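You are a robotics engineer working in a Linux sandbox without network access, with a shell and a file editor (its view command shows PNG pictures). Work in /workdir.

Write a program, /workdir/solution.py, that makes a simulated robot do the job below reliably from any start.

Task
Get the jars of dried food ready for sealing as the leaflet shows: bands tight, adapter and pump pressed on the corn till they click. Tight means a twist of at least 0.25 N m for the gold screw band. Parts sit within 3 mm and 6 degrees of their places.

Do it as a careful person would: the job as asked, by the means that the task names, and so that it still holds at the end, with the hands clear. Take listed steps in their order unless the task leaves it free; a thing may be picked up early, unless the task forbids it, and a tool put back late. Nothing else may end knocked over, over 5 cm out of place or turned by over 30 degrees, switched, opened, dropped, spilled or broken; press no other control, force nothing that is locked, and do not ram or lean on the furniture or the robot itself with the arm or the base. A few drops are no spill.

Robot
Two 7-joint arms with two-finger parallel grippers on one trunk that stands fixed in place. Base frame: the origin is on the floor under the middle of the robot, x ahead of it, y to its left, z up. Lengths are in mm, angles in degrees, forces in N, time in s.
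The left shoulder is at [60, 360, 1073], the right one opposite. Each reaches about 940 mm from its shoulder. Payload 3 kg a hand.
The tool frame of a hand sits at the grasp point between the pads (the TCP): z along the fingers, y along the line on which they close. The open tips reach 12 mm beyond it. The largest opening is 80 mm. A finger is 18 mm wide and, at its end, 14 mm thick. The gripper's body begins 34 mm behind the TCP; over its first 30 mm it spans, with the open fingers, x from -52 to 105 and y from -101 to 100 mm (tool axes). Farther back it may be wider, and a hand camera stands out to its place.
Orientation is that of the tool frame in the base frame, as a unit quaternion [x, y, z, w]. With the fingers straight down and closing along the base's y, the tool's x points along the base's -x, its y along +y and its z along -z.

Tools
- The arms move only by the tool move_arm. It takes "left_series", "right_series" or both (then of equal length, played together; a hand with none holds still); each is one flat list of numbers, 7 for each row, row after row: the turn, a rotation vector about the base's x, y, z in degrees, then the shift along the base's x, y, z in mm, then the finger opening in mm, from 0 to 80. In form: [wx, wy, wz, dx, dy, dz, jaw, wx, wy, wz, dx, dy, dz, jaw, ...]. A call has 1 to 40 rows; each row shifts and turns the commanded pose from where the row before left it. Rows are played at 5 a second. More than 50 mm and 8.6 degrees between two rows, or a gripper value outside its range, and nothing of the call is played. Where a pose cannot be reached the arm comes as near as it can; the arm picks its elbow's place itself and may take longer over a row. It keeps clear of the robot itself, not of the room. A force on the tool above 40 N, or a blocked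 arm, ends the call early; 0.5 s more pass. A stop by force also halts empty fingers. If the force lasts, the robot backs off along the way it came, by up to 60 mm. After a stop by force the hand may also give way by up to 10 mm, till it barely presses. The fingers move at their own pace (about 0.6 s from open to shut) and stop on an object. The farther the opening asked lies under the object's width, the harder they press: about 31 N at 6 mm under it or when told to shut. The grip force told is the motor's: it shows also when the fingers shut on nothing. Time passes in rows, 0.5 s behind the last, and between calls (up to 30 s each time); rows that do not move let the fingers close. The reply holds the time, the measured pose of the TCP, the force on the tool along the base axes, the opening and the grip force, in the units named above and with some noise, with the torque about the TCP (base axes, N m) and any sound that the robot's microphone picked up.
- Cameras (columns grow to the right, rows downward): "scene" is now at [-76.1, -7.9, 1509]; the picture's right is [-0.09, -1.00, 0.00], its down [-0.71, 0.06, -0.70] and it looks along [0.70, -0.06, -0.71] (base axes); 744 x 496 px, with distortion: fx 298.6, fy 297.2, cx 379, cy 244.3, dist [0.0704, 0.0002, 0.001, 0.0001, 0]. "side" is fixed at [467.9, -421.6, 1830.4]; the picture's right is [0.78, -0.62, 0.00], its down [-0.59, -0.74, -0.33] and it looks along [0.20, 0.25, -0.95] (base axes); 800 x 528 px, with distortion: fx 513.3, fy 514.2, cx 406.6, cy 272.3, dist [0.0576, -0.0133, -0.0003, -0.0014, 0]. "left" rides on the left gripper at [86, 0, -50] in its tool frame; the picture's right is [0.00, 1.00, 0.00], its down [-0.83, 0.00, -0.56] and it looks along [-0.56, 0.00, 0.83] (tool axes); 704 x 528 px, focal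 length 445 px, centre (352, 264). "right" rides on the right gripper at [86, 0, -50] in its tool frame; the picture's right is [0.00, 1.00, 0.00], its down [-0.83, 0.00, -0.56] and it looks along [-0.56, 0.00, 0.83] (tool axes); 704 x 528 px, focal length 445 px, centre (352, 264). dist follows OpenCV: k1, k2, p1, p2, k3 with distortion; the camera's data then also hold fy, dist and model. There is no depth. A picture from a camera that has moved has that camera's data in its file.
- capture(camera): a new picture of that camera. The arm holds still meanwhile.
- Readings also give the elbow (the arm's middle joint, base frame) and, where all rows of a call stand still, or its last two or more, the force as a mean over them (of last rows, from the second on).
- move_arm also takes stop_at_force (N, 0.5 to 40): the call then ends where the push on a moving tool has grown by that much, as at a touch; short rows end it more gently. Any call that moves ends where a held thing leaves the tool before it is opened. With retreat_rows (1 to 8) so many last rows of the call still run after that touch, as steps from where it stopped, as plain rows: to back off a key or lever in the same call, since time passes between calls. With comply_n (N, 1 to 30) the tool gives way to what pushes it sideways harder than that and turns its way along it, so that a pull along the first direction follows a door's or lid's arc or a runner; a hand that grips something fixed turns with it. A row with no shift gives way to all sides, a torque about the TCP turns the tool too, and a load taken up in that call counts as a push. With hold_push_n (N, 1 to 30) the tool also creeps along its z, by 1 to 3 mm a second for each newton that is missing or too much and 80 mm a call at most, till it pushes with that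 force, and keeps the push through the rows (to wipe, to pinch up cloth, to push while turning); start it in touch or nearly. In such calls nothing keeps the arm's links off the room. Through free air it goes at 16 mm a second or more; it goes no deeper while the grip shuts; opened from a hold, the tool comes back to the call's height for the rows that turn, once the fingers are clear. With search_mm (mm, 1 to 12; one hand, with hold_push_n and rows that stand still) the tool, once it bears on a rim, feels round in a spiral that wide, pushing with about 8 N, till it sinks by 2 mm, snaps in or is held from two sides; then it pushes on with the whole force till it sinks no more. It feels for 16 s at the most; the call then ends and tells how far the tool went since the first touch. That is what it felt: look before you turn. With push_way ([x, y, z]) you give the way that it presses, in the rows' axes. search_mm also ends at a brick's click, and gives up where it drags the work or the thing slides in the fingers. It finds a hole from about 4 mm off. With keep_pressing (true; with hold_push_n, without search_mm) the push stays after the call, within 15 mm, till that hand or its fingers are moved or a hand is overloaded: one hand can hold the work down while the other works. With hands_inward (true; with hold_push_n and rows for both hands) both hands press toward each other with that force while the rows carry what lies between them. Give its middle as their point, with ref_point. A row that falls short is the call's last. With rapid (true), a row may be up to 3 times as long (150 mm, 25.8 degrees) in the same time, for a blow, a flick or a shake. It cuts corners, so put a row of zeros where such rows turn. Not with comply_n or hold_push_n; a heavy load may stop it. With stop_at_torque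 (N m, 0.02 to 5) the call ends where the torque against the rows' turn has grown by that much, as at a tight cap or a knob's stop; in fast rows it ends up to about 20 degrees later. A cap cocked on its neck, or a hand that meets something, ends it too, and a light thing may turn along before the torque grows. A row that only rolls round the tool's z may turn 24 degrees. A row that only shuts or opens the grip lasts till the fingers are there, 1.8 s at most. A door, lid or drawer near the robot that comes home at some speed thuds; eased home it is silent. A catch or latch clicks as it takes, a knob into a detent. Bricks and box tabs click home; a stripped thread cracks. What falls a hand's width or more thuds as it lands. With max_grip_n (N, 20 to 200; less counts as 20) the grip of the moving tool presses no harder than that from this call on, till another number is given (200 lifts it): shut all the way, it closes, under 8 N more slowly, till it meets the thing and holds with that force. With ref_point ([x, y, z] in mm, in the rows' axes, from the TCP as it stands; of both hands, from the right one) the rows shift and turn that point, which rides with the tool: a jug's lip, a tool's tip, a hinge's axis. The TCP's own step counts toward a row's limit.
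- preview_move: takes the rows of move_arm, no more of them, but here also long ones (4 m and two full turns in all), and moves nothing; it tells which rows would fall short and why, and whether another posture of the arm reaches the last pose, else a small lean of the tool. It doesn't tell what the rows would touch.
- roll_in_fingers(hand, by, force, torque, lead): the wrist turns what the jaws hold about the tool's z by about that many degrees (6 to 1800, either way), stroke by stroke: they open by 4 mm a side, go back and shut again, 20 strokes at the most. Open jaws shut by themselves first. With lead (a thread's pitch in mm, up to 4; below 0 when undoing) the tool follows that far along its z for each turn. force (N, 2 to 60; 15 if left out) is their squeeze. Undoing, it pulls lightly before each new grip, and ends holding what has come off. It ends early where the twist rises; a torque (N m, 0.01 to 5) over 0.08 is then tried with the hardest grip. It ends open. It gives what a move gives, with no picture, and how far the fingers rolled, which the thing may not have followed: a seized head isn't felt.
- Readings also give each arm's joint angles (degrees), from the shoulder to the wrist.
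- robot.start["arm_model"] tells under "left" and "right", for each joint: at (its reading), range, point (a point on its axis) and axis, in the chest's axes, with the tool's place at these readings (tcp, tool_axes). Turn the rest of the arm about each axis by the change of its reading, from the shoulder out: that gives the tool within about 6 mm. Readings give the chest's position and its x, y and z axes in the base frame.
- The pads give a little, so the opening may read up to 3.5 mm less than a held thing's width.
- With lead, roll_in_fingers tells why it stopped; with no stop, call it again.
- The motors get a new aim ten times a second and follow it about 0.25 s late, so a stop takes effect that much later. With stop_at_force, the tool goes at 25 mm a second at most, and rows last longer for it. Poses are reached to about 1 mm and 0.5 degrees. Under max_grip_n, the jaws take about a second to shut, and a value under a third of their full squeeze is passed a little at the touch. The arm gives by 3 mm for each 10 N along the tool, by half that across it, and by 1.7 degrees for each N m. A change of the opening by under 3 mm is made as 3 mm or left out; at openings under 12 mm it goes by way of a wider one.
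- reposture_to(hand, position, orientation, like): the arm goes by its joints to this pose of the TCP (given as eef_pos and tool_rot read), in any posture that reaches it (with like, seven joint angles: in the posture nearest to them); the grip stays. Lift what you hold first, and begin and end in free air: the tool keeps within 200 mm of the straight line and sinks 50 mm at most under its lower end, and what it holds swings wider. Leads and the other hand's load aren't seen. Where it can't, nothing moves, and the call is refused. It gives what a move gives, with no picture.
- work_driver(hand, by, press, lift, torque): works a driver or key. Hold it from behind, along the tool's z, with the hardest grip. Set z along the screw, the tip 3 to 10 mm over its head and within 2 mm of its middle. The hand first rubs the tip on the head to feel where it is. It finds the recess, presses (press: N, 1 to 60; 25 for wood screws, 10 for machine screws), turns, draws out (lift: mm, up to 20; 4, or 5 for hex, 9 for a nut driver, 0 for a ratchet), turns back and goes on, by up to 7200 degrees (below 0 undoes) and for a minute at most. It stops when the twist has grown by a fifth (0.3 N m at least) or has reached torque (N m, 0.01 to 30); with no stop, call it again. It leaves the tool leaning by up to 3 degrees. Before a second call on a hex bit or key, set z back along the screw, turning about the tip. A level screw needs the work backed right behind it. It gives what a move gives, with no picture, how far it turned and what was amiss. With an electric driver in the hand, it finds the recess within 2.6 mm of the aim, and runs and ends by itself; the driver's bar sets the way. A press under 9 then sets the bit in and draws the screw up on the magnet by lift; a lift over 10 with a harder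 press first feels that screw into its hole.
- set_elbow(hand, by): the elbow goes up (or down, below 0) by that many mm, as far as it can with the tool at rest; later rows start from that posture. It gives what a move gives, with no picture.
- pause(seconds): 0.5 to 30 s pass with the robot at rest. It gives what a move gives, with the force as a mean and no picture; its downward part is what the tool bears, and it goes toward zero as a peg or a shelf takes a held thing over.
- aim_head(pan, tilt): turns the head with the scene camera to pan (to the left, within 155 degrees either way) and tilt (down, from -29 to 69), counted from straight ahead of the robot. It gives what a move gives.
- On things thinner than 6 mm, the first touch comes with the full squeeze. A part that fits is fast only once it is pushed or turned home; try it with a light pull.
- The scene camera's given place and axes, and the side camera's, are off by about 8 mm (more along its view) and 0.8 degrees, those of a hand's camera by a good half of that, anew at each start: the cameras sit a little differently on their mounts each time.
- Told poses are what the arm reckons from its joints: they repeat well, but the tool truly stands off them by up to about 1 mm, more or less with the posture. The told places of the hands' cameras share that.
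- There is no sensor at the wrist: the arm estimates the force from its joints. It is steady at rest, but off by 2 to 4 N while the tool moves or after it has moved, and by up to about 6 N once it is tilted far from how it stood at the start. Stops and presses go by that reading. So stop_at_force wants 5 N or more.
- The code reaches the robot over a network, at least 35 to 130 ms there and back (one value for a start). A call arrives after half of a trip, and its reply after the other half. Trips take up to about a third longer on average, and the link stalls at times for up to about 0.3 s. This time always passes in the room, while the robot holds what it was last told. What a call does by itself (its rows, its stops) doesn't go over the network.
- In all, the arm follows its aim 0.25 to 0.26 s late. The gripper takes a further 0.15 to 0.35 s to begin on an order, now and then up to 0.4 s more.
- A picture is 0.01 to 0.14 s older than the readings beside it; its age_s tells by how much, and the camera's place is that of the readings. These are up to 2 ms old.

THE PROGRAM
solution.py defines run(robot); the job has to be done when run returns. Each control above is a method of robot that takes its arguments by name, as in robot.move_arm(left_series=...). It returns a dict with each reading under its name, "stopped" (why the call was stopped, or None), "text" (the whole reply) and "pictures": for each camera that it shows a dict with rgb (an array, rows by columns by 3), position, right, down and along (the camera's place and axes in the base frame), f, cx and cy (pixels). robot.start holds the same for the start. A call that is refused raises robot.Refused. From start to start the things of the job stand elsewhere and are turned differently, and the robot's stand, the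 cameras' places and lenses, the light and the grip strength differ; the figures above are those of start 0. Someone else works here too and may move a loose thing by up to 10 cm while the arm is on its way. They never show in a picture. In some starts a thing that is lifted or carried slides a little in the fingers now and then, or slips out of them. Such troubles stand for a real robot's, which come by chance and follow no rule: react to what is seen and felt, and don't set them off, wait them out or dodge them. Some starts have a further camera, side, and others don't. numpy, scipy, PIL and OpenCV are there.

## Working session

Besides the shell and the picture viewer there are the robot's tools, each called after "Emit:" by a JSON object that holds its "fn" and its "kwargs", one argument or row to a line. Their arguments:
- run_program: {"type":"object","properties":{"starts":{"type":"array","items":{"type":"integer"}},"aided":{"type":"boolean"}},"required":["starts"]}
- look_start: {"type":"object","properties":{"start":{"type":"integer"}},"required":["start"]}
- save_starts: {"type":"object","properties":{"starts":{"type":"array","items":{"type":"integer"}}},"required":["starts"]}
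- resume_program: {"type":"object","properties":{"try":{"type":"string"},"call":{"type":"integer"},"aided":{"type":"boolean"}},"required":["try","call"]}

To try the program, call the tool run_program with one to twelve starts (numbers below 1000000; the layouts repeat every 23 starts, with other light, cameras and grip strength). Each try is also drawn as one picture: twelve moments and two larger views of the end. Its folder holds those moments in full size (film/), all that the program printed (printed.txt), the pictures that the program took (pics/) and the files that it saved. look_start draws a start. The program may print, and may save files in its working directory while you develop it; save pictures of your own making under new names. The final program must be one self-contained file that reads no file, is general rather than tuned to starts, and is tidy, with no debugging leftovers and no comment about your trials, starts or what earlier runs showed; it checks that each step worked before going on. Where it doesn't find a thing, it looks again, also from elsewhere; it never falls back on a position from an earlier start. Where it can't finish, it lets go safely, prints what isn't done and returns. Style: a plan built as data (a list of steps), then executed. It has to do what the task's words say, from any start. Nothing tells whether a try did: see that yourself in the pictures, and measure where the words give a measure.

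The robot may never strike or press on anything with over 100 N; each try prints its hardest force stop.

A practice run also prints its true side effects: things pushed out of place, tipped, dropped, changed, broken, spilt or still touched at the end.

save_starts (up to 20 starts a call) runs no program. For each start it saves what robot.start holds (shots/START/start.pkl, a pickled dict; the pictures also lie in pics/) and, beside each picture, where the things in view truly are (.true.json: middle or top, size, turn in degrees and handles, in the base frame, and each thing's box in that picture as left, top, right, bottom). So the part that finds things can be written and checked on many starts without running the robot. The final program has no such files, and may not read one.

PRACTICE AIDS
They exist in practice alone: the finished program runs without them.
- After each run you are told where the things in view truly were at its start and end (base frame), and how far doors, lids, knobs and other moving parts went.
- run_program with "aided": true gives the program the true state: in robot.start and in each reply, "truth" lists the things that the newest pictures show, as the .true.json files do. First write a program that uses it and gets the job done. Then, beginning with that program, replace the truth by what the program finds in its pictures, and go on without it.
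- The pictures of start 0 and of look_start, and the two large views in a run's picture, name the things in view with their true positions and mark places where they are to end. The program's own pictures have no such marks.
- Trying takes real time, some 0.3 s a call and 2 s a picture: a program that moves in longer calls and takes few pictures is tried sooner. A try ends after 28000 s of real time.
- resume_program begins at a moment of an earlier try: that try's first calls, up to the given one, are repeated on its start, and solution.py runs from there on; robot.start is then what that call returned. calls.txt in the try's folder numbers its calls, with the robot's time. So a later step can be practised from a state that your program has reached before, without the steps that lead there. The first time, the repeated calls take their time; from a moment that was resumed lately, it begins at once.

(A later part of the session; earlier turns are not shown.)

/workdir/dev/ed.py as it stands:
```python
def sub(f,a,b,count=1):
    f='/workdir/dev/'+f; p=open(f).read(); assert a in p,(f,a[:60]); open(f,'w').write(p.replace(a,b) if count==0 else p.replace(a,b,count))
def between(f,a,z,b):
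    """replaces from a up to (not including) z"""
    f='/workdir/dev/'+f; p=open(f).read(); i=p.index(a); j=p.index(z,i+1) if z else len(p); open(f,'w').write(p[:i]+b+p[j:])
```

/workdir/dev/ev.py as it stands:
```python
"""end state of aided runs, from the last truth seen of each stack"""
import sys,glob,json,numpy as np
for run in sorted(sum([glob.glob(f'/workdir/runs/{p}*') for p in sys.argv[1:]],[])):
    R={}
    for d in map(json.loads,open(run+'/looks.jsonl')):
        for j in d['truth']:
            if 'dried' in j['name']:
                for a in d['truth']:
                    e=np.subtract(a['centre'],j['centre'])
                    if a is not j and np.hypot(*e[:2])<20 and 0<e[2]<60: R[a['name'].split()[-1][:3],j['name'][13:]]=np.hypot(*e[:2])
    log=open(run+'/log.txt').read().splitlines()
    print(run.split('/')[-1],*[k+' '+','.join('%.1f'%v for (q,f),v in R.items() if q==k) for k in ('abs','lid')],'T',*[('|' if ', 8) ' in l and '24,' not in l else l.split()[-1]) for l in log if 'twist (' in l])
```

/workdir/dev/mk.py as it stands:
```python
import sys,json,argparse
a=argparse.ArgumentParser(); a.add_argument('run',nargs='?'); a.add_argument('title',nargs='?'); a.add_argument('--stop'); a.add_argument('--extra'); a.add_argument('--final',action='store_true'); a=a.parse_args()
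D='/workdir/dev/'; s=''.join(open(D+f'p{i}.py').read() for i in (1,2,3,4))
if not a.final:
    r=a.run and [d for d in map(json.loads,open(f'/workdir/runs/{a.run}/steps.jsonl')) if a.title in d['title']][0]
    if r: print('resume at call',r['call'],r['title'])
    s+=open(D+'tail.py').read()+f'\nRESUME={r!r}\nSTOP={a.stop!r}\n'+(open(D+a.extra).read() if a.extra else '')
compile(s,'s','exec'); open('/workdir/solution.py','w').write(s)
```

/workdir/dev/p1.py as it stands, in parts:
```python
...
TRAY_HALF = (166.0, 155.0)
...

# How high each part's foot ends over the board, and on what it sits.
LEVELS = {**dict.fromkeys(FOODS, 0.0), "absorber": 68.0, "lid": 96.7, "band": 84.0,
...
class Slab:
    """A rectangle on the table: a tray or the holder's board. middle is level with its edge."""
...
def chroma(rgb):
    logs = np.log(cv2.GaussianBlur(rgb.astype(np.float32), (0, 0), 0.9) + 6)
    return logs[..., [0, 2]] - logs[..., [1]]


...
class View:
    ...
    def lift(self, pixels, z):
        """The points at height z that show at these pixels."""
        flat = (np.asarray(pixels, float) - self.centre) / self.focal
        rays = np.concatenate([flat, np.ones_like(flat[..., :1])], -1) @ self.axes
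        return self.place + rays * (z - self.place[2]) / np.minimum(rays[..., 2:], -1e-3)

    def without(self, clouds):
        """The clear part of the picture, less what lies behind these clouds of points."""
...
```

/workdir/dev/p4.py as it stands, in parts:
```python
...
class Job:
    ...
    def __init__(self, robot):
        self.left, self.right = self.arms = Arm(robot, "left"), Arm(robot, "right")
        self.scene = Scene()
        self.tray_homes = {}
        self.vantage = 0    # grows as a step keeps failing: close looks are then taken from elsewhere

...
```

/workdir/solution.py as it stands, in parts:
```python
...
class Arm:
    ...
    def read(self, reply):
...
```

```bash
cd /workdir/dev; sed -n 1,14p p1.py; sed -n 40,330p p1.py
```

```text
"""Gets four jars of dried food ready for sealing, in the order of the leaflet.

Lengths are in mm, angles in degrees and forces in N, all in the robot's base frame.
"""
from collections import Counter
from dataclasses import dataclass, field, replace
from itertools import product

import cv2
import numpy as np
from scipy.optimize import least_squares
from scipy.spatial.transform import Rotation

UP = np.array([0.0, 0.0, 1.0])
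    "wood": (-62, -44, 0.27, 0.66),
    "gold": (-105, -63, 0.20, 1.30),
    "teal": (152, 200, 0.16, 0.50),
    "peas": (-128, -93, 0.35, 2.00),
    "corn": (-92, -64, 0.40, 2.00),
    "carrots": (-50, -15, 0.35, 2.00),
    "beets": (-5, 45, 0.15, 2.00),
    "peas ring": (-140, -108, 0.45, 2.00),
    "corn ring": (-104, -69, 0.50, 3.00),
    "carrots ring": (-62, -35, 0.60, 3.00),
    "beets ring": (22, 60, 0.40, 2.00),
}
WOOD_CHROMA = np.array([0.26, -0.36], np.float32)
SEEN = 0.62             # how well a thing's edges have to match a picture


@dataclass(frozen=True)
class Shape:
    """A round part, as circles (radius, height, ...) about its axis.

    A slope is that of the surface's normal: 90 along the axis, 0 straight out.
    """
    hull: tuple         # (radius, height): their convex hull is the outline
    rims: tuple         # (radius, height, slope): edges on the surface
    patches: tuple      # (radius, height, slope, colour): what it looks like
    beside: tuple       # (radius, height, colour): where that colour has to end
    height: float
    crisp: float        # the share of its edges that a good picture shows

    @property
    def radius(self):
        return max(radius for radius, _ in self.hull)


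def jar_shape(food):
    return Shape(hull=((36.6, 5), (36.6, 71), (34.8, 80), (34.2, 91), (32.3, 97.3)),
                 rims=((32.3, 97.3, 90), (29.6, 98, 90), (30.5, 64, 90),
                       (36.8, 25, 0), (36.8, 50, 0)),
                 patches=tuple((r, 66, 90, c) for r in (8, 17, 25) for c in (food, "grainy")),
                 beside=((48, 66, food), (52, 66, "grainy")), height=98, crisp=0.7)


def ring_shape(food):
    colour = food + " ring"
    return Shape(hull=((43.7, 0), (43.7, 18.5)), rims=((43.7, 18.5, 90),),
                 patches=((41.5, 18.5, 90, colour),),
                 beside=((57, 10, colour),), height=18.5, crisp=0.9)


SHAPES = {
    "absorber": Shape(hull=((18, 1.5), (18, 14.5), (16.6, 16)),
                      rims=((18, 5, 0), (18, 11, 0)),
                      patches=((5, 16, 90, "bright"), (13, 16, 90, "bright")),
                      beside=((23, 9, "bright"),), height=16, crisp=0.85),
    "lid": Shape(hull=((33.9, 0.8), (33.5, 3)), rims=((29.6, 3, 90), (26.6, 1.8, 90)),
                 patches=tuple((r, 3, 90, "gold") for r in (6, 15, 24, 31)),
                 beside=((41, 3, "gold"),), height=3, crisp=0.9),
    "band": Shape(hull=((36.2, 0.5), (36, 14.5), (34.8, 17)), rims=((28.5, 17, 90),),
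                  patches=((32, 17, 90, "gold"),),
                  beside=((8, 9, "gold"), (48, 9, "gold")), height=17, crisp=0.95),
    "adapter": Shape(hull=((42.8, 1), (42.7, 18), (39.7, 25)),
                     rims=((5.5, 49.5, 90), (16.15, 51, 90)),
                     patches=((11, 51, 90, "teal"), (26, 30, 90, "teal"), (36, 26, 90, "teal")),
                     beside=((56, 14, "teal"),), height=51, crisp=0.85),
    "stand": Shape(hull=((26.6, 0), (26.6, 19)), rims=((17.2, 19, 90), (26.6, 19, 90)),
                   patches=((22, 19, 90, "teal"),),
                   beside=((38, 10, "teal"),), height=19, crisp=0.85),
    "lid stand": Shape(hull=((18, 0), (18, LID_STAND)), rims=(), patches=(), beside=(),
                       height=LID_STAND, crisp=1),
    "pump": Shape(hull=((11, 10), (20, 22), (20.2, 41), (20.2, 76.5), (20, 97), (17, 100)),
                  rims=((20.2, 41, 0), (20.2, 76.5, 0), (8, 100.5, 90), (17, 100, 90)),
                  patches=((20, 30, 0, "white"), (20, 48, 0, "teal"), (20, 69, 0, "teal"),
                           (20, 88, 0, "white"), (13, 100, 90, "white"), (3, 100, 90, "teal")),
                  beside=((31, 58, "teal"),), height=100, crisp=0.75),
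    **{food: jar_shape(food) for food in FOODS},
    **{food + " ring": ring_shape(food) for food in FOODS},
}


@dataclass(eq=False)
class Thing:
    """A part and its pose: the middle of its foot, and the axis from there to its top."""
    kind: str
    foot: np.ndarray
    axis: np.ndarray = field(default_factory=UP.copy)
    edges: float = 0.0      # how well its edges matched the picture: about 1 at best
    colour: float = 0.0     # how well its colours did

    @property
    def shape(self):
        return SHAPES[self.kind]

    @property
    def middle(self):
        return self.at(self.shape.height / 2)

    @property
    def top(self):
        return self.at(self.shape.height)

    @property
    def tilt(self):
        return float(np.degrees(np.arccos(min(self.axis[2], 1))))

    @property
    def score(self):
        return 2 * self.edges + self.colour

    def at(self, height):
        return self.foot + height * self.axis

    def over(self, point, rise=0.0):
        """The same thing with its foot over a point, and higher by rise."""
        return replace(self, foot=at_height(point, self.foot[2] + rise))

    def overlaps(self, other):
        """Whether the two claim the same place, as seen from above."""
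        if {self.kind, other.kind} == {"pump", "stand"}:
            return False
        mine, theirs = (np.linspace(t.at(0.2 * t.shape.height), t.at(0.85 * t.shape.height), 5)
                        for t in (self, other))
        gap = np.linalg.norm((mine[:, None] - theirs)[..., :2], axis=-1).min()
        return gap < 0.75 * (self.shape.radius + other.shape.radius)

    def skin(self):
        """Points on its surface, for keeping clear of it."""
        circles = list(self.shape.hull) + [rim[:2] for rim in self.shape.rims]
        for (r0, h0), (r1, h1) in zip(self.shape.hull, self.shape.hull[1:]):
            circles += [(max(r0, r1), h) for h in np.arange(h0 + 12, h1, 12)]
        circles += [(r / 2, h) for r, h in (self.shape.hull[0], self.shape.hull[-1])]
        rounds = [self.at(h) + r * spokes(self.axis, 20) for r, h in circles]
        return np.concatenate(rounds + [[self.foot]])


# ---------------------------------------------------------------------------------------------
# Geometry
# ---------------------------------------------------------------------------------------------

def unit(v):
    return v / np.maximum(np.linalg.norm(v, axis=-1, keepdims=True), 1e-9)


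def turn(rotation_vector):
    return Rotation.from_rotvec(rotation_vector, degrees=True).as_matrix()


def turn_between(before, after):
    return Rotation.from_matrix(after @ before.T).as_rotvec(degrees=True)


def heading(degrees):
    angle = np.radians(degrees)
    return np.stack([np.cos(angle), np.sin(angle), 0 * angle], -1)


def bearing(v):
    return float(np.degrees(np.arctan2(v[1], v[0])))


def wrap(degrees):
    return (degrees + 180) % 360 - 180


def apart(a, b):
    """The distance of two points as seen from above."""
    return float(np.hypot(a[0] - b[0], a[1] - b[1]))


def at_height(point, z):
    return np.array([point[0], point[1], z], float)


def spokes(axis, count):
    """Unit vectors evenly spread round an axis."""
    first = unit(np.cross([0, 1, 0] if abs(axis[2]) > 0.7 else UP, axis))
    flat = heading(np.arange(count) * 360 / count)
    return flat[:, :1] * first + flat[:, 1:2] * np.cross(axis, first)


def grid(xs, ys, z):
    x, y = np.meshgrid(xs, ys, indexing="ij")
    return np.stack([x, y, np.full(x.shape, float(z))], -1)


@dataclass(frozen=True, eq=False)
class Pose:
    """A place and an orientation of the tool."""
    position: np.ndarray
    rotation: np.ndarray

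    def shifted(self, by):
        return Pose(self.position + by, self.rotation)

    def backed(self, by):
        """The pose drawn back along the fingers."""
        return self.shifted(-by * self.rotation[:, 2])

    def raised_to(self, z):
        return Pose(at_height(self.position, max(z, self.position[2])), self.rotation)

    def turned(self, rotation_vector, pivot):
        change = turn(rotation_vector)
        return Pose(pivot + change @ (self.position - pivot), change @ self.rotation)

    def to_base(self, points):
        return self.position + points @ self.rotation.T

    def to_tool(self, points):
        return (points - self.position) @ self.rotation

    def holding(self, thing):
        """The thing in the tool's frame."""
        return replace(thing, foot=self.to_tool(thing.foot), axis=thing.axis @ self.rotation)

    def carrying(self, load):
        """The load in the base frame."""
        return replace(load, foot=self.to_base(load.foot), axis=self.rotation @ load.axis)


@dataclass(frozen=True, eq=False)
class Slab:
    """A rectangle on the table: a tray or the holder's board. middle is level with its edge."""
    middle: np.ndarray
    yaw: float
    half: tuple = (118.0, 115.0)

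    def point(self, x, y):
        return self.middle + x * heading(self.yaw) + y * heading(self.yaw + 90)

    def distance(self, points):
        """How far these points lie outside of it, as seen from above."""
        return (abs((points - self.middle) @ turn(self.yaw * UP))[..., :2] - self.half).max(-1)

    def skin(self, inset=0.0):
        corners = [self.point(x * (self.half[0] - inset), y * (self.half[1] - inset))
                   for x, y in ((1, 1), (-1, 1), (-1, -1), (1, -1), (1, 1))]
        return np.concatenate([np.linspace(a, b, 80) for a, b in zip(corners, corners[1:])])


def ring_of(holder, food):
    return Thing(food + " ring", holder.point(*np.multiply(RING_CORNERS[food], RING_PITCH / 2)))


# ---------------------------------------------------------------------------------------------
# Seeing
# ---------------------------------------------------------------------------------------------

def chroma(rgb):
    logs = np.log(cv2.GaussianBlur(rgb.astype(np.float32), (0, 0), 0.9) + 6)
    return logs[..., [0, 2]] - logs[..., [1]]


def colour_cast(pictures):
    """The colour of the light as a camera shows it, judged by the wood in its pictures."""
    tones = np.concatenate([chroma(p["rgb"])[(p["rgb"].max(-1) < 245) & (p["rgb"].max(-1) > 70)][::7]
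                            for p in pictures])
    wood = np.array([0.34, -0.48])
    for reach in (0.2, 0.12, 0.1):
        near = np.linalg.norm(tones - wood, axis=1) < reach
        if near.any():
            wood = np.median(tones[near], axis=0)
    return (wood - WOOD_CHROMA).astype(np.float32)


class View:
    """A hand camera's picture. mount corrects the camera's told place: a shift and a turn."""

    def __init__(self, picture, mount, cast):
        self.picture = picture
        self.rgb = np.asarray(picture["rgb"])
        self.focal = picture["f"]
        self.centre = np.array([picture["cx"], picture["cy"]])
        self.cast = cast
        self.remount(mount)
        lab = cv2.cvtColor(self.rgb.astype(np.float32) / 255, cv2.COLOR_RGB2Lab)
        self.lab = cv2.GaussianBlur(lab, (0, 0), 0.8)
        self.slopes = [cv2.Sobel(self.lab, -1, *order, scale=1 / 8) for order in ((1, 0), (0, 1))]
        tone = chroma(self.rgb) - cast
        self.hue = np.degrees(np.arctan2(tone[..., 1], tone[..., 0]))
        self.saturation = np.linalg.norm(tone, axis=-1)
        self.clear = np.pad(np.ones(np.array(self.hue.shape) - 6, np.float32), 3)
        self.masks = {}

    def remount(self, mount):
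        told = np.array([self.picture[key] for key in ("right", "down", "along")])
        self.place = np.asarray(self.picture["position"]) + mount[:3] @ told
        self.axes = turn(mount[3:]) @ told

    def project(self, points):
        local = (points - self.place) @ self.axes.T
        return local[..., :2] / np.maximum(local[..., 2:], 1.0) * self.focal + self.centre
```

```bash
cd /workdir/dev; for s in 18 17 12; do echo "--- $s"; grep " tray \|== push" ../runs/045_start$s/log.txt | cut -c1-80; done; sed -n 330,665p p1.py
```

```text
--- 18
   tray [744. 233. 751.] 12 0.76
   tray [ 746. -375.  751.] 0 0.86
   tray [668.  237.7 751. ] 14 0.64
   tray [668.  235.7 751. ] 14 0.64
== push the trays back (call 410)
   tray [734.  225.7 751. ] 12 0.86
--- 17
   tray [694.  234.5 751. ] 0 0.86
   tray [ 710.  -371.5  751. ] 3 0.84
   tray [694.  234.4 751. ] 0 0.88
   tray [ 710.  -371.6  751. ] 3 0.84
   tray [694.  234.4 751. ] 0 0.94
   tray [614.  234.4 751. ] 1 0.61
== push the trays back (call 438)
   tray [688.  230.4 751. ] 1 0.91
--- 12
   tray [696.  236.2 751. ] 179 0.8
   tray [ 692.  -371.8  751. ] 178 0.86
   tray [622.  239.7 751. ] 0 0.66
== push the trays back (call 403)
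   tray [694.  235.7 751. ] 0 0.93
        return local[..., :2] / np.maximum(local[..., 2:], 1.0) * self.focal + self.centre

    def lift(self, pixels, z):
        """The points at height z that show at these pixels."""
        flat = (np.asarray(pixels, float) - self.centre) / self.focal
        rays = np.concatenate([flat, np.ones_like(flat[..., :1])], -1) @ self.axes
        return self.place + rays * (z - self.place[2]) / np.minimum(rays[..., 2:], -1e-3)

    def without(self, clouds):
        """The clear part of the picture, less what lies behind these clouds of points."""
        clear = self.clear.copy()
        for points in clouds:
            pixels = np.clip(self.project(points), -3000, 3000).astype(np.int32)
            cv2.fillConvexPoly(clear, cv2.convexHull(pixels), 0)
            cv2.polylines(clear, [cv2.convexHull(pixels)], True, 0, 7)
        return clear

    def hide(self, *clouds):
        self.clear = self.without(clouds)

    def mask(self, colour):
        if colour not in self.masks:
            self.masks[colour] = self.classify(colour).astype(np.float32)
        return self.masks[colour]

    def classify(self, colour):
        light = self.lab[..., 0]
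        if colour == "grainy":
            along, across = (slope[..., 0] / (light + 15) for slope in self.slopes)
            xx, yy, xy = (cv2.GaussianBlur(m, (0, 0), 4)
                          for m in (along * along, across * across, along * across))
            return xx + yy - np.hypot(xx - yy, 2 * xy) > 0.0004
        if colour == "bright":
            around = cv2.blur(cv2.blur(light, (111, 111)), (111, 111))
            return self.mask("white") * (light > np.minimum(1.08 * around, 98))
        if colour == "white":
            warm = (abs(wrap(self.hue + 60)) < 70) & (self.saturation < 0.17)
            return ((warm | (self.saturation < 0.11)) & (light > 25)) | (self.rgb.min(-1) > 232)
        low, high, pale, deep = COLOURS[colour]
        return (((self.hue - low) % 360 < high - low)
                & (self.saturation > pale) & (self.saturation < deep))


def sample(image, pixels):
    """The image's values at any array of pixel positions; zero outside of it."""
    flat = np.clip(pixels.reshape(-1, 2), -9, 9999).astype(np.float32)
    table = np.resize(flat, (len(flat) // 512 + 1, 512, 2))
    values = cv2.remap(image, table, None, cv2.INTER_LINEAR).reshape(-1, *image.shape[2:])
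    return values[:len(flat)].reshape(pixels.shape[:-1] + image.shape[2:])


def facing(view, points, out, axis, slope):
    normal = out * np.cos(np.radians(slope)) + axis * np.sin(np.radians(slope))
    return (unit(view.place - points) * normal).sum(-1)


def colour_match(view, shape, feet, axis):
    """How well the colours fit a part at each of these places: 1 at best."""
    out = spokes(axis, 16)
    feet = feet[..., None, :]
    counts = {}
    for radius, height, slope, colour in shape.patches:
        points = feet + radius * out + height * axis
        pixels = view.project(points)
        faces = facing(view, points, out, axis, slope) > 0.25
        shown = faces * sample(view.clear, pixels)
        count = np.sum([shown * sample(view.mask(colour), pixels), shown, faces], -1)
        counts[colour] = counts.get(colour, 0) + count
    match = np.min([hits / np.maximum(shown, 0.6 * due + 1)
                    for hits, shown, due in counts.values()], axis=0)
    spill = 0
    for radius, height, colour in shape.beside:
        pixels = view.project(feet + radius * out + height * axis)
        shown = sample(view.clear, pixels)
        share = (shown * sample(view.mask(colour), pixels)).sum(-1) / (shown.sum(-1) + 1)
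        spill = np.maximum(spill, share)
    return match * (1 - spill ** 2)


def outline(view, thing, count=90):
    """Points on the edges that a thing should show, and their normals in the picture."""
    out = spokes(thing.axis, 72)
    cloud = np.concatenate([thing.at(h) + r * out for r, h in thing.shape.hull])
    pixels = view.project(cloud)
    order = cv2.convexHull(pixels.astype(np.float32), returnPoints=False)[:, 0]
    order = np.append(order, order[0])
    sides = np.diff(pixels[order], axis=0)
    run = np.append(0, np.cumsum(np.linalg.norm(sides, axis=1) + 1e-6))
    marks = (np.arange(count) + 0.5) * run[-1] / count
    points = [np.stack([np.interp(marks, run, c) for c in cloud[order].T], -1)]
    tangents = [sides[np.searchsorted(run, marks) - 1]]
    for radius, height, slope in thing.shape.rims:
        rim = thing.at(height) + radius * out
        faces = facing(view, rim, out, thing.axis, slope) > 0.2
        pixels = view.project(rim)
        points.append(rim[faces])
        tangents.append((np.roll(pixels, -1, 0) - np.roll(pixels, 1, 0))[faces])
    return np.concatenate(points), unit(np.concatenate(tangents))[:, ::-1] * [1, -1]


def edge_strength(view, pixels, normals):
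    """How strongly the picture changes along the normals, and not across them."""
    du, dv = (sample(slope, pixels) for slope in view.slopes)
    along = np.linalg.norm(du * normals[..., :1] + dv * normals[..., 1:], axis=-1)
    across = np.linalg.norm(du * normals[..., 1:] - dv * normals[..., :1], axis=-1)
    return np.maximum(along - 1.5 * across, 0) * (sample(view.clear, pixels) > 0.99)


def match_edges(view, thing, reach):
    """Pairs the outline with edges about reach pixels off: points, normals, pixels, share."""
    points, normals = outline(view, thing)
    pixels = view.project(points)
    offsets = np.arange(-2 * reach, 2 * reach + 0.1, 0.25)
    strength = edge_strength(view, pixels[:, None] + offsets[:, None] * normals[:, None],
                             normals[:, None])
    strength = cv2.GaussianBlur(strength, (7, 1), 1.5)
    peak = np.zeros(strength.shape, bool)
    peak[:, 1:-1] = (strength[:, 1:-1] > strength[:, :-2]) & (strength[:, 1:-1] >= strength[:, 2:])
    merit = peak * (strength > 0.6) * np.sqrt(strength) * np.exp(-0.5 * (offsets / reach) ** 2)
    found = merit.max(1) > 0
    offset = offsets[merit.argmax(1)]
    shown = max((sample(view.clear, pixels) > 0.99).sum(), 0.5 * len(points))
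    share = (found & (abs(offset) < 1.3)).sum() / shown / thing.shape.crisp
    return points[found], normals[found], (pixels + offset[:, None] * normals)[found], share


def slide_to_edges(view, thing, reach, ways=np.eye(3)[:2]):
    """The thing, shifted along the given ways to where its outline meets most edges."""
    points, normals = outline(view, thing, 60)
    steps = np.linspace(-reach, reach, 2 * min(int(reach / 0.7), 12) + 1)
    shifts = np.array(list(product(steps, repeat=len(ways)))) @ ways
    strength = edge_strength(view, view.project(points + shifts[:, None]), normals)
    return replace(thing, foot=thing.foot + shifts[(strength / (strength + 2)).sum(1).argmax()])


def fit(view, thing, doubt=(30, 30, 0, 0, 0, 10), axes=np.eye(3)):
    """Fits a thing's outline to a picture. doubt: about its place along and turn about the axes."""
    doubt = np.maximum(doubt, 0.01)
    guess, pivot = thing, thing.middle

    def moved(points, change):
        return pivot + axes @ change[:3] + (points - pivot) @ turn(axes @ change[3:]).T

    change = np.zeros(6)
    for reach in (3, 2, 1.5, 1):
        points, normals, pixels, _ = match_edges(view, thing, reach)
        first = pivot + (points - pivot - axes @ change[:3]) @ turn(axes @ change[3:])
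        now = view.project(points)
        rows = np.stack([((view.project(moved(first, change + step)) - now) * normals).sum(1) * 100
                         for step in np.eye(6) / 100], 1)
        misses, step = ((pixels - now) * normals).sum(1), np.zeros(6)
        for _ in range(5):
            weighted = rows.T * 0.3 / (1 + ((misses - rows @ step) / (0.5 * reach)) ** 2)
            step = np.linalg.solve(weighted @ rows + np.diag(doubt ** -2),
                                   weighted @ misses - change / doubt ** 2)
        change = change + step
        thing = replace(guess, foot=moved(guess.foot, change),
                        axis=turn(axes @ change[3:]) @ guess.axis)
    return replace(thing, edges=match_edges(view, thing, 1)[3],
                   colour=float(colour_match(view, thing.shape, thing.foot, thing.axis)))


def sight(view, thing, reach=10):
    """The thing as a picture shows it, within reach of where it should be; None if it does not."""
    guess = slide_to_edges(view, thing, reach)
    best = max(fit(view, thing), fit(view, guess), key=lambda level: level.edges)
    if best.edges < SEEN or thing.foot[2] < TABLE + BOARD or thing.kind == "pump":
        askew = fit(view, guess, (30, 30, 5, 5, 5, 10))
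        best = askew if askew.edges > best.edges + 0.15 else best
    if thing.kind in ("lid", "absorber") and best.edges + best.colour < 1.05:
        return None
    return best if best.edges >= SEEN else None


def sight_band(view, place):
    """A band on a jar, whether it is home, on the thread, on the lid or cocked; else None."""
    level = [fit(view, slide_to_edges(view, place.over(place.foot, THREAD * step), 5))
             for step in range(4)]
    tilted = [Thing("band", place.at(2 * THREAD), turn(tilt * way) @ UP)
              for tilt, way in product(COCKED, spokes(UP, 16))]
    cocked = [fit(view, slide_to_edges(view, band, 5), (30, 30, 0, 3, 3, 10)) for band in tilted]
    best = max(level + cocked, key=lambda band: band.edges)
    return best if best.edges >= SEEN else None


def end_match(view, pump):
    """How well the picture shows the pump's two ends, which tell the way it points."""
    points, normals = outline(view, pump)
    ends = abs((points - pump.foot) @ pump.axis - 58) > 38
    strength = edge_strength(view, view.project(points[ends]), normals[ends])
    return (strength / (strength + 2)).mean()


def right_way_round(views, thing):
    """A lying pump looks much the same from either end: this tries both."""
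    if thing.kind != "pump" or thing.axis[2] > 0.5:
        return thing
    return max(thing, replace(thing, foot=thing.at(117), axis=-thing.axis), key=lambda pump: sum(
        end_match(view, fit(view, slide_to_edges(view, pump, 3))) for view in views))


def resting_poses(kind):
    """The ways a part may rest: the height of its middle over the floor, and its axis."""
    shape = SHAPES[kind]
    poses = [(shape.height / 2, UP)]
    if kind == "lid":
        poses += [(shape.height / 2 + LID_STAND, UP)]
    if kind == "pump":
        poses += [(shape.height / 2 + PUMP_STAND, UP)]
        poses += [(shape.radius, heading(angle)) for angle in range(0, 360, 15)]
    return poses


def find(view, kind, floors, most=8):
    """What looks like this kind of part and rests on one of these floor points."""
    shape = SHAPES[kind]
    guesses = []
    for height, axis in resting_poses(kind):
        middles = floors + height * UP
        middles = middles[(sample(view.clear, view.project(middles)) > 0)
                          & (unit(view.place - middles)[:, 2] > 0.3)]
        feet = middles - axis * shape.height / 2
        if kind == "pump":
            feet = feet[sample(view.mask("teal"), view.project(feet + 58 * axis))
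                        + abs(axis[2]) > 0]
        match = colour_match(view, shape, feet, axis) if len(feet) else np.zeros(1)
        for _ in range(most):
            best = match.argmax()
            if match[best] < 0.4:
                break
            gaps = np.linalg.norm(feet - feet[best], axis=1)
            level_with_it = (gaps < 0.6 * shape.radius) & (match > match[best] - 0.04)
            guesses.append(Thing(kind, feet[level_with_it].mean(0), axis, colour=match[best]))
            match[gaps < 1.3 * shape.radius] = 0
    guesses = sorted(guesses, key=lambda guess: -guess.colour)[:2 * most]
    things = [fit(view, slide_to_edges(view, guess, 8)) for guess in guesses]
    return [thing for thing in things if thing.edges > 0.7 and thing.colour > 0.45]


def find_parts(views, kinds, floors):
    """The parts that these pictures show. Of two in one place, the one seen more often counts."""
    sightings = [[thing for kind in kinds for thing in find(view, kind, floors)] for view in views]

    def support(thing):
        return thing.score + sum(
            max([other.score - 1.5 for other in seen if other.kind == thing.kind
                 and np.linalg.norm(other.foot - thing.foot) < 4], default=0)
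            for seen in sightings)

    kept = []
    for thing in sorted(sum(sightings, []), key=support, reverse=True):
        if not any(thing.overlaps(other) for other in kept):
            kept.append(right_way_round(views, thing))
    return kept


def find_holder(view):
    """Where the colours of the holder's four rings match best, and how well: 1 at best."""
    step = 4
    feet = grid(np.arange(400, 1050, step), np.arange(-500, 450, step), TABLE + BOARD)
    maps = {food: colour_match(view, SHAPES[food + " ring"], feet, UP).astype(np.float32)
            for food in FOODS}
    found = []
    for yaw in range(0, 360, 2):
        match = 0
        for food in FOODS:
            x, y, _ = ring_of(Slab(np.zeros(3), yaw), food).foot / step
            match = match + cv2.warpAffine(maps[food], np.array([[1, 0, -y], [0, 1, -x]]),
                                           feet.shape[1::-1]) / len(FOODS)
        match = cv2.GaussianBlur(match, (0, 0), 0.6)
        found.append((Slab(feet.reshape(-1, 3)[match.argmax()], yaw), float(match.max())))
    return max(found, key=lambda entry: entry[1])


def rings_in(view, holder, reach, rise):
    """The rings that a picture shows well, each fitted by itself."""
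    rings = {food: fit(view, slide_to_edges(view, ring_of(holder, food), reach),
                       (30, 30, rise, 0, 0, 0)) for food in FOODS}
    return {food: ring for food, ring in rings.items() if ring.edges > 0.5 and ring.colour > 0.4}


def holder_under(rings):
    """The holder's pose that goes with two or more of its rings."""
    seen = np.array([complex(*ring.foot[:2]) for ring in rings.values()])
    model = np.array([complex(*RING_CORNERS[food]) for food in rings]) * RING_PITCH / 2
    yaw = np.angle(np.vdot(model - model.mean(), seen))
    middle = (seen - model * np.exp(1j * yaw)).mean()
    return Slab(np.array([middle.real, middle.imag, TABLE + BOARD]), np.degrees(yaw))


def calibrate(views, holder):
    """The camera's mount and the holder's pose that explain the rings in all these pictures."""
    def unpack(values):
        return values[:6], Slab(holder.middle + [*values[6:8], 0], holder.yaw + values[8])

    def misses(values, pairs):
        mount, board = unpack(values)
        errors = [mount / [5, 5, 8, 0.6, 0.6, 0.6]]
        for view, food, offsets, normals, pixels in pairs:
            view.remount(mount)
            seen = view.project(ring_of(board, food).foot + offsets)
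            errors.append(((seen - pixels) * normals).sum(1))
        return np.concatenate(errors)

    values = np.zeros(9)
    for reach, rise in ((20, 8), (6, 2), (2, 0.5)):
        mount, board = unpack(values)
        pairs = []
        for view in views:
            view.remount(mount)
            for food, ring in rings_in(view, board, reach, rise).items():
                points, normals, pixels, _ = match_edges(view, ring, 1)
                top = points[:, 2] > ring.middle[2]
                pairs.append((view, food, points[top] - ring.foot, normals[top], pixels[top]))
        result = least_squares(misses, values, args=(pairs,), loss="soft_l1", f_scale=0.5)
        values = result.x
    return (*unpack(values), len(pairs), float(np.median(abs(result.fun))))


def find_tray(views, cells):
    """Where a tray's rim best parts the wood from the rest on a grid, and how well: 1 at best."""
    step = cells[1, 0, 0] - cells[0, 0, 0]
    shown = [sample(view.clear, view.project(cells)) for view in views]
    votes = [1 - 2 * sample(view.mask("wood"), view.project(cells)) for view in views]
    metal = (np.multiply(shown, votes).sum(0) / np.maximum(sum(shown), 1)).astype(np.float32)
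    around = grid(*[np.arange(-250 // step, 250 // step + 1) * step] * 2, 0)
    found = []
    for yaw in range(180):
        outside = Slab(np.zeros(3), yaw, TRAY_HALF).distance(around)
        template = -np.sign(outside) * (abs(outside) < 12)
        match = cv2.filter2D(metal, -1, template / abs(template).sum(), borderType=cv2.BORDER_CONSTANT)
        found.append((Slab(cells.reshape(-1, 3)[match.argmax()], yaw, TRAY_HALF), float(match.max())))
    return max(found, key=lambda entry: entry[1])
```

```bash
cd /workdir/dev; python - <<'E'
from ed import *
sub('p1.py','''    tones = np.concatenate([chroma(p["rgb"])[(p["rgb"].max(-1) < 245) & (p["rgb"].max(-1) > 70)][::7]
                            for p in pictures])
''','''    tones = np.concatenate([chroma(rgb)[(rgb.max(-1) < 245) & (rgb.max(-1) > 70)][::7]
                            for rgb in (picture["rgb"] for picture in pictures)])
''')
sub('p1.py','''        match = cv2.filter2D(metal, -1, template / abs(template).sum(), borderType=cv2.BORDER_CONSTANT)
        found.append((Slab(cells.reshape(-1, 3)[match.argmax()], yaw, TRAY_HALF), float(match.max())))
''','''        match = cv2.filter2D(metal, -1, template, borderType=cv2.BORDER_CONSTANT)
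        tray = Slab(cells.reshape(-1, 3)[match.argmax()], yaw, TRAY_HALF)
        found.append((tray, float(match.max() / abs(template).sum())))
''')
sub('p4.py','''self.vantage = 0    # grows as a step keeps failing: close looks are then taken from elsewhere''','''self.vantage = 0    # grows as a step keeps failing: close looks then come from elsewhere''')
sub('p1.py','''# How high each part's foot ends over the board, and on what it sits.''','''# How high each part's foot ends over the board.''')
E
python mk.py --final; awk 'length>100{print FILENAME": "FNR": "length}' ../solution.py
python - <<'E'
import ast,re,collections
s=open('/workdir/solution.py').read(); t=ast.parse(s)
names=[n.name for n in ast.walk(t) if isinstance(n,(ast.FunctionDef,ast.ClassDef))]
names+=[x.id for n in t.body if isinstance(n,ast.Assign) for tg in n.targets for x in ast.walk(tg) if isinstance(x,ast.Name)]
use=collections.Counter([n.id for n in ast.walk(t) if isinstance(n,ast.Name) and isinstance(n.ctx,ast.Load)]+[n.attr for n in ast.walk(t) if isinstance(n,ast.Attribute) and isinstance(n.ctx,ast.Load)])
print('unused',[n for n in names if not use[n]])
print('unused attrs',{n.attr for n in ast.walk(t) if isinstance(n,ast.Attribute) and isinstance(n.ctx,ast.Store) and not use[n.attr]})
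for f in ast.walk(t):
    if isinstance(f,ast.FunctionDef):
        st={n.id for n in ast.walk(f) if isinstance(n,ast.Name) and isinstance(n.ctx,ast.Store)}|{a.arg for a in f.args.args}
        ld={n.id for n in ast.walk(f) if isinstance(n,ast.Name) and isinstance(n.ctx,ast.Load)}
        if st-ld-{'_','self'}: print(f.name,st-ld-{'_','self'})
E
grep -n "\.lift(\|\.force" tail.py lk.py ev.py | head
```

```text
unused ['__init__', 'lift', '__init__', '__init__', '__init__', '__init__']
unused attrs set()
```

```bash
cd /workdir/dev; python - <<'E'
from ed import *
between('p1.py','    def lift(self','    def without(self','')
E
grep -n "\.force\b" p*.py; python mk.py
```

```text
p2.py:91:        self.force = np.array(reply[f"{self.name}_contact_force"], float)
```

```bash
cd /workdir/dev; python - <<'E'
from ed import *
sub('p2.py','''        self.force = np.array(reply[f"{self.name}_contact_force"], float)
''','')
E
grep -n "force" tail.py | cut -c1-160; python mk.py
```

```text
25:                log(f' #{s.n} {o["clock"]:.0f}s {h[0]} {n[:4]}{len(k.get(h+"_series",[]))//7}',*[f'{q}={v}' for q,v in opt.items()],g('eef_pos'),'F',g('conta
```

Emit:
{"fn": "run_program", "kwargs": {
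  "starts": [23,24,25,26,27,28],
  "aided": true
}}

```text
start 23: the program ran to its end; ended at 784 s after 380 calls; force stops 0; side effects: none; picture: runs/046_start23/film.png
truly, at the start (base frame, mm): jar holder middle [724.0, -129.0, 758.0], turned -1.0 degrees; jar of dried corn middle [591.0, 85.0, 793.0], turned -90.0 degrees; oxygen absorber middle [580.0, 290.0, 752.0], turned -90.0 degrees; gold jar lid middle [591.0, -325.0, 758.0], turned -90.0 degrees; jar of dried peas middle [571.0, 185.0, 793.0], turned -165.0 degrees; oxygen absorber middle [668.0, 317.0, 752.0], turned -152.0 degrees; gold jar lid middle [591.0, -425.0, 758.0], turned -90.0 degrees; jar of dried carrots middle [695.0, 85.0, 793.0], turned -90.0 degrees; oxygen absorber middle [770.0, 214.0, 752.0], turned 8.0 degrees; gold jar lid middle [695.0, -325.0, 758.0], turned -90.0 degrees; jar of dried beets middle [695.0, 185.0, 793.0], turned -90.0 degrees; oxygen absorber middle [884.0, 197.0, 748.0], turned -153.0 degrees; gold jar lid middle [695.0, -425.0, 758.0], turned -90.0 degrees; gold screw band middle [591.0, -525.0, 753.0], turned -90.0 degrees; gold screw band middle [695.0, -525.0, 753.0], turned -90.0 degrees; gold screw band middle [801.0, -437.0, 753.0], turned -80.0 degrees
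truly, at the end (base frame, mm): jar holder middle [679.0, -110.0, 758.0], turned -2.0 degrees; jar of dried corn middle [734.0, -167.0, 808.0], turned -80.0 degrees; oxygen absorber middle [734.0, -167.0, 835.0], turned 100.0 degrees; gold jar lid middle [739.0, -53.0, 857.0], turned -126.0 degrees; jar of dried peas middle [620.0, -163.0, 808.0], turned 88.0 degrees; oxygen absorber middle [627.0, -48.0, 835.0], turned -134.0 degrees; gold jar lid middle [735.0, -167.0, 857.0], turned -80.0 degrees; jar of dried carrots middle [625.0, -48.0, 808.0], turned -121.0 degrees; oxygen absorber middle [620.0, -163.0, 835.0], turned -57.0 degrees; gold jar lid middle [625.0, -48.0, 857.0], turned 178.0 degrees; jar of dried beets middle [739.0, -53.0, 808.0], turned 164.0 degrees; oxygen absorber middle [739.0, -53.0, 835.0], turned 94.0 degrees; gold jar lid middle [621.0, -163.0, 857.0], turned -116.0 degrees; gold screw band middle [739.0, -53.0, 852.0], turned -40.0 degrees; gold screw band middle [620.0, -163.0, 852.0], turned -52.0 degrees; gold screw band middle [625.0, -48.0, 852.0], turned -18.0 degrees
The jars are ready for sealing.

start 24: the program ran to its end; ended at 772 s after 384 calls; force stops 0; side effects: none; picture: runs/046_start24/film.png
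truly, at the start (base frame, mm): jar holder middle [738.0, -176.0, 758.0], turned -87.0 degrees; jar of dried corn middle [591.0, 35.0, 793.0], turned -90.0 degrees; oxygen absorber middle [510.0, 96.0, 748.0], turned -87.0 degrees; gold jar lid middle [572.0, -377.0, 758.0], turned -89.0 degrees; jar of dried peas middle [591.0, 135.0, 793.0], turned -90.0 degrees; oxygen absorber middle [633.0, 250.0, 752.0], turned -117.0 degrees; gold jar lid middle [573.0, -477.0, 758.0], turned -89.0 degrees; jar of dried carrots middle [695.0, 35.0, 793.0], turned -90.0 degrees; oxygen absorber middle [749.0, 207.0, 752.0], turned -87.0 degrees; gold jar lid middle [676.0, -376.0, 758.0], turned -89.0 degrees; jar of dried beets middle [695.0, 135.0, 793.0], turned -90.0 degrees; oxygen absorber middle [830.0, 243.0, 752.0], turned -144.0 degrees; gold jar lid middle [677.0, -476.0, 758.0], turned -89.0 degrees; gold screw band middle [574.0, -577.0, 753.0], turned -89.0 degrees; gold screw band middle [678.0, -576.0, 753.0], turned -89.0 degrees; gold screw band middle [780.0, -527.0, 753.0], turned -7.0 degrees
truly, at the end (base frame, mm): jar holder middle [636.0, -154.0, 758.0], turned -87.0 degrees; jar of dried corn middle [585.0, -215.0, 808.0], turned -180.0 degrees; oxygen absorber middle [694.0, -94.0, 835.0], turned -151.0 degrees; gold jar lid middle [699.0, -209.0, 857.0], turned -103.0 degrees; jar of dried peas middle [579.0, -99.0, 808.0], turned -146.0 degrees; oxygen absorber middle [586.0, -215.0, 835.0], turned -145.0 degrees; jar of dried carrots middle [694.0, -94.0, 808.0], turned 165.0 degrees; oxygen absorber middle [579.0, -99.0, 835.0], turned 167.0 degrees; gold jar lid middle [693.0, -94.0, 857.0], turned 176.0 degrees; jar of dried beets middle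 [699.0, -209.0, 808.0], turned 95.0 degrees; oxygen absorber middle [699.0, -209.0, 835.0], turned 117.0 degrees; gold jar lid middle [579.0, -98.0, 857.0], turned -96.0 degrees; gold screw band middle [699.0, -209.0, 852.0], turned -34.0 degrees; gold screw band middle [694.0, -94.0, 852.0], turned -39.0 degrees; gold screw band middle [579.0, -99.0, 852.0], turned 82.0 degrees; teal jar adapter middle [585.0, -215.0, 866.0], turned -70.0 degrees
The jars are ready for sealing.

start 25: the program ran to its end; ended at 831 s after 436 calls; force stops 0; side effects: none; picture: runs/046_start25/film.png
truly, at the start (base frame, mm): jar holder middle [730.0, -65.0, 758.0], turned -90.0 degrees; jar of dried corn middle [591.0, 135.0, 793.0], turned -90.0 degrees; oxygen absorber middle [578.0, 361.0, 752.0], turned 66.0 degrees; gold jar lid middle [566.0, -280.0, 758.0], turned -86.0 degrees; jar of dried peas middle [591.0, 235.0, 793.0], turned -90.0 degrees; oxygen absorber middle [664.0, 313.0, 752.0], turned 104.0 degrees; gold jar lid middle [573.0, -380.0, 758.0], turned -86.0 degrees; jar of dried carrots middle [706.0, 123.0, 793.0], turned 17.0 degrees; oxygen absorber middle [769.0, 353.0, 752.0], turned 14.0 degrees; gold jar lid middle [670.0, -273.0, 758.0], turned -86.0 degrees; jar of dried beets middle [695.0, 235.0, 793.0], turned -90.0 degrees; oxygen absorber middle [837.0, 313.0, 752.0], turned 28.0 degrees; gold jar lid middle [677.0, -372.0, 758.0], turned -86.0 degrees; gold screw band middle [580.0, -479.0, 753.0], turned -86.0 degrees; gold screw band middle [684.0, -472.0, 753.0], turned -86.0 degrees; gold screw band middle [800.0, -463.0, 753.0], turned 1.0 degrees
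truly, at the end (base frame, mm): jar holder middle [702.0, -64.0, 758.0], turned -91.0 degrees; jar of dried corn middle [646.0, -122.0, 808.0], turned -141.0 degrees; oxygen absorber middle [763.0, -8.0, 835.0], turned 81.0 degrees; gold jar lid middle [762.0, -122.0, 857.0], turned 170.0 degrees; jar of dried peas middle [649.0, -7.0, 808.0], turned -147.0 degrees; oxygen absorber middle [650.0, -7.0, 835.0], turned 77.0 degrees; gold jar lid middle [646.0, -122.0, 857.0], turned -76.0 degrees; jar of dried carrots middle [764.0, -8.0, 808.0], turned -89.0 degrees; oxygen absorber middle [646.0, -123.0, 835.0], turned 54.0 degrees; gold jar lid middle [764.0, -8.0, 857.0], turned -91.0 degrees; jar of dried beets middle [761.0, -122.0, 808.0], turned 96.0 degrees; oxygen absorber middle [761.0, -122.0, 835.0], turned -58.0 degrees; gold jar lid middle [649.0, -7.0, 857.0], turned -115.0 degrees; gold screw band middle [764.0, -8.0, 852.0], turned 167.0 degrees; gold screw band middle [649.0, -7.0, 852.0], turned -38.0 degrees; gold screw band middle [761.0, -122.0, 852.0], turned 152.0 degrees
The jars are ready for sealing.

start 26: the program ran to its end; ended at 809 s after 411 calls; force stops 0; side effects: none; picture: runs/046_start26/film.png
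truly, at the start (base frame, mm): jar holder middle [709.0, -174.0, 758.0], turned -84.0 degrees; jar of dried corn middle [591.0, 35.0, 793.0], turned -90.0 degrees; oxygen absorber middle [510.0, 120.0, 748.0], turned -62.0 degrees; gold jar lid middle [592.0, -371.0, 758.0], turned -92.0 degrees; jar of dried peas middle [591.0, 135.0, 793.0], turned -90.0 degrees; oxygen absorber middle [579.0, 224.0, 752.0], turned -93.0 degrees; gold jar lid middle [589.0, -471.0, 758.0], turned -92.0 degrees; jar of dried carrots middle [695.0, 35.0, 793.0], turned -90.0 degrees; oxygen absorber middle [720.0, 240.0, 752.0], turned -90.0 degrees; gold jar lid middle [696.0, -374.0, 758.0], turned -92.0 degrees; jar of dried beets middle [695.0, 135.0, 793.0], turned -90.0 degrees; oxygen absorber middle [820.0, 221.0, 752.0], turned 59.0 degrees; gold jar lid middle [693.0, -474.0, 758.0], turned -92.0 degrees; gold screw band middle [586.0, -571.0, 753.0], turned -92.0 degrees; gold screw band middle [690.0, -574.0, 753.0], turned -92.0 degrees; gold screw band middle [803.0, -533.0, 753.0], turned -167.0 degrees
truly, at the end (base frame, mm): jar holder middle [629.0, -162.0, 758.0], turned -84.0 degrees; jar of dried corn middle [581.0, -226.0, 808.0], turned 77.0 degrees; oxygen absorber middle [695.0, -212.0, 835.0], turned 55.0 degrees; gold jar lid middle [695.0, -212.0, 857.0], turned -116.0 degrees; jar of dried peas middle [570.0, -110.0, 808.0], turned -143.0 degrees; oxygen absorber middle [582.0, -226.0, 835.0], turned 156.0 degrees; gold jar lid middle [581.0, -226.0, 857.0], turned -70.0 degrees; jar of dried carrots middle [683.0, -99.0, 808.0], turned -174.0 degrees; oxygen absorber middle [569.0, -111.0, 835.0], turned -143.0 degrees; gold jar lid middle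 [683.0, -99.0, 857.0], turned -174.0 degrees; jar of dried beets middle [695.0, -212.0, 808.0], turned 87.0 degrees; oxygen absorber middle [683.0, -99.0, 835.0], turned 17.0 degrees; gold jar lid middle [570.0, -110.0, 857.0], turned -98.0 degrees; gold screw band middle [695.0, -212.0, 852.0], turned -33.0 degrees; gold screw band middle [683.0, -99.0, 852.0], turned -30.0 degrees; gold screw band middle [570.0, -110.0, 852.0], turned -45.0 degrees
The jars are ready for sealing.

start 27: the program ran to its end; ended at 2085 s after 797 calls; force stops 0; side effects: none; picture: runs/046_start27/film.png
truly, at the start (base frame, mm): jar holder middle [698.0, -13.0, 758.0], turned 176.0 degrees; jar of dried corn middle [570.0, 188.0, 793.0], turned -94.0 degrees; oxygen absorber middle [580.0, 390.0, 752.0], turned -90.0 degrees; gold jar lid middle [588.0, -217.0, 758.0], turned -93.0 degrees; jar of dried peas middle [591.0, 285.0, 793.0], turned -90.0 degrees; oxygen absorber middle [650.0, 390.0, 752.0], turned -90.0 degrees; gold jar lid middle [582.0, -317.0, 758.0], turned -93.0 degrees; jar of dried carrots middle [695.0, 185.0, 793.0], turned -90.0 degrees; oxygen absorber middle [778.0, 304.0, 752.0], turned -131.0 degrees; gold jar lid middle [692.0, -223.0, 758.0], turned -93.0 degrees; jar of dried beets middle [695.0, 285.0, 793.0], turned -90.0 degrees; oxygen absorber middle [837.0, 382.0, 752.0], turned 126.0 degrees; gold jar lid middle [686.0, -323.0, 758.0], turned -93.0 degrees; gold screw band middle [576.0, -417.0, 753.0], turned -93.0 degrees; gold screw band middle [680.0, -423.0, 753.0], turned -93.0 degrees; gold screw band middle [790.0, -422.0, 753.0], turned 42.0 degrees
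truly, at the end (base frame, mm): jar holder middle [678.0, -15.0, 758.0], turned 176.0 degrees; jar of dried corn middle [624.0, 43.0, 808.0], turned -83.0 degrees; oxygen absorber middle [731.0, -80.0, 835.0], turned 126.0 degrees; gold jar lid middle [616.0, -72.0, 857.0], turned 158.0 degrees; jar of dried peas middle [739.0, 35.0, 808.0], turned -42.0 degrees; oxygen absorber middle [623.0, 42.0, 835.0], turned -82.0 degrees; gold jar lid middle [624.0, 43.0, 857.0], turned -83.0 degrees; jar of dried carrots middle [730.0, -79.0, 808.0], turned 155.0 degrees; oxygen absorber middle [739.0, 35.0, 835.0], turned -144.0 degrees; gold jar lid middle [730.0, -78.0, 857.0], turned 172.0 degrees; jar of dried beets middle [616.0, -72.0, 808.0], turned -111.0 degrees; oxygen absorber middle [616.0, -72.0, 835.0], turned 54.0 degrees; gold jar lid middle [739.0, 34.0, 857.0], turned -36.0 degrees; gold screw band middle [730.0, -79.0, 852.0], turned -43.0 degrees; gold screw band middle [739.0, 35.0, 852.0], turned 49.0 degrees; gold screw band middle [616.0, -72.0, 852.0], turned -174.0 degrees
screw a band on the peas: the band is not to be seen on the jar
press the pump into the adapter: the pump is out of reach
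press the pump into the adapter: the pump is out of reach
press the pump into the adapter: the pump is out of reach
press the pump into the adapter: the pump is out of reach
press the pump into the adapter: the pump is out of reach
press the pump into the adapter: the pump is out of reach
press the pump into the adapter: the pump is out of reach
press the pump into the adapter: the pump is out of reach
Not done: press the pump into the adapter; push the trays back

start 28: the program ran to its end; ended at 887 s after 443 calls; force stops 0; side effects: none; picture: runs/046_start28/film.png
truly, at the start (base frame, mm): jar holder middle [742.0, 28.0, 758.0], turned -97.0 degrees; jar of dried corn middle [641.0, 235.0, 793.0], turned -90.0 degrees; oxygen absorber middle [557.0, 457.0, 748.0], turned 50.0 degrees; gold jar lid middle [612.0, -177.0, 758.0], turned -89.0 degrees; jar of dried peas middle [641.0, 335.0, 793.0], turned -90.0 degrees; oxygen absorber middle [658.0, 426.0, 752.0], turned 124.0 degrees; gold jar lid middle [613.0, -277.0, 758.0], turned -89.0 degrees; jar of dried carrots middle [745.0, 235.0, 793.0], turned -90.0 degrees; oxygen absorber middle [760.0, 425.0, 752.0], turned 8.0 degrees; gold jar lid middle [716.0, -176.0, 758.0], turned -89.0 degrees; jar of dried beets middle [745.0, 335.0, 793.0], turned -90.0 degrees; oxygen absorber middle [848.0, 407.0, 752.0], turned 83.0 degrees; gold jar lid middle [717.0, -276.0, 758.0], turned -89.0 degrees; gold screw band middle [596.0, -377.0, 753.0], turned -119.0 degrees; gold screw band middle [718.0, -376.0, 753.0], turned -89.0 degrees; gold screw band middle [822.0, -374.0, 753.0], turned -89.0 degrees
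truly, at the end (base frame, mm): jar holder middle [649.0, 26.0, 758.0], turned -96.0 degrees; jar of dried corn middle [588.0, -26.0, 808.0], turned -131.0 degrees; oxygen absorber middle [715.0, 76.0, 835.0], turned -22.0 degrees; gold jar lid middle [702.0, -37.0, 857.0], turned -125.0 degrees; jar of dried peas middle [601.0, 89.0, 808.0], turned -133.0 degrees; oxygen absorber middle [587.0, -26.0, 835.0], turned 135.0 degrees; gold jar lid middle [588.0, -27.0, 857.0], turned -80.0 degrees; jar of dried carrots middle [715.0, 76.0, 808.0], turned -102.0 degrees; oxygen absorber middle [601.0, 90.0, 835.0], turned -5.0 degrees; gold jar lid middle [714.0, 76.0, 857.0], turned -53.0 degrees; jar of dried beets middle [702.0, -37.0, 808.0], turned 144.0 degrees; oxygen absorber middle [703.0, -38.0, 835.0], turned 68.0 degrees; gold jar lid middle [601.0, 89.0, 857.0], turned -34.0 degrees; gold screw band middle [702.0, -37.0, 852.0], turned -41.0 degrees; gold screw band middle [601.0, 89.0, 852.0], turned -47.0 degrees; gold screw band middle [715.0, 76.0, 852.0], turned 64.0 degrees
press the pump into the adapter: the part is no longer where it was
The jars are ready for sealing.
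```

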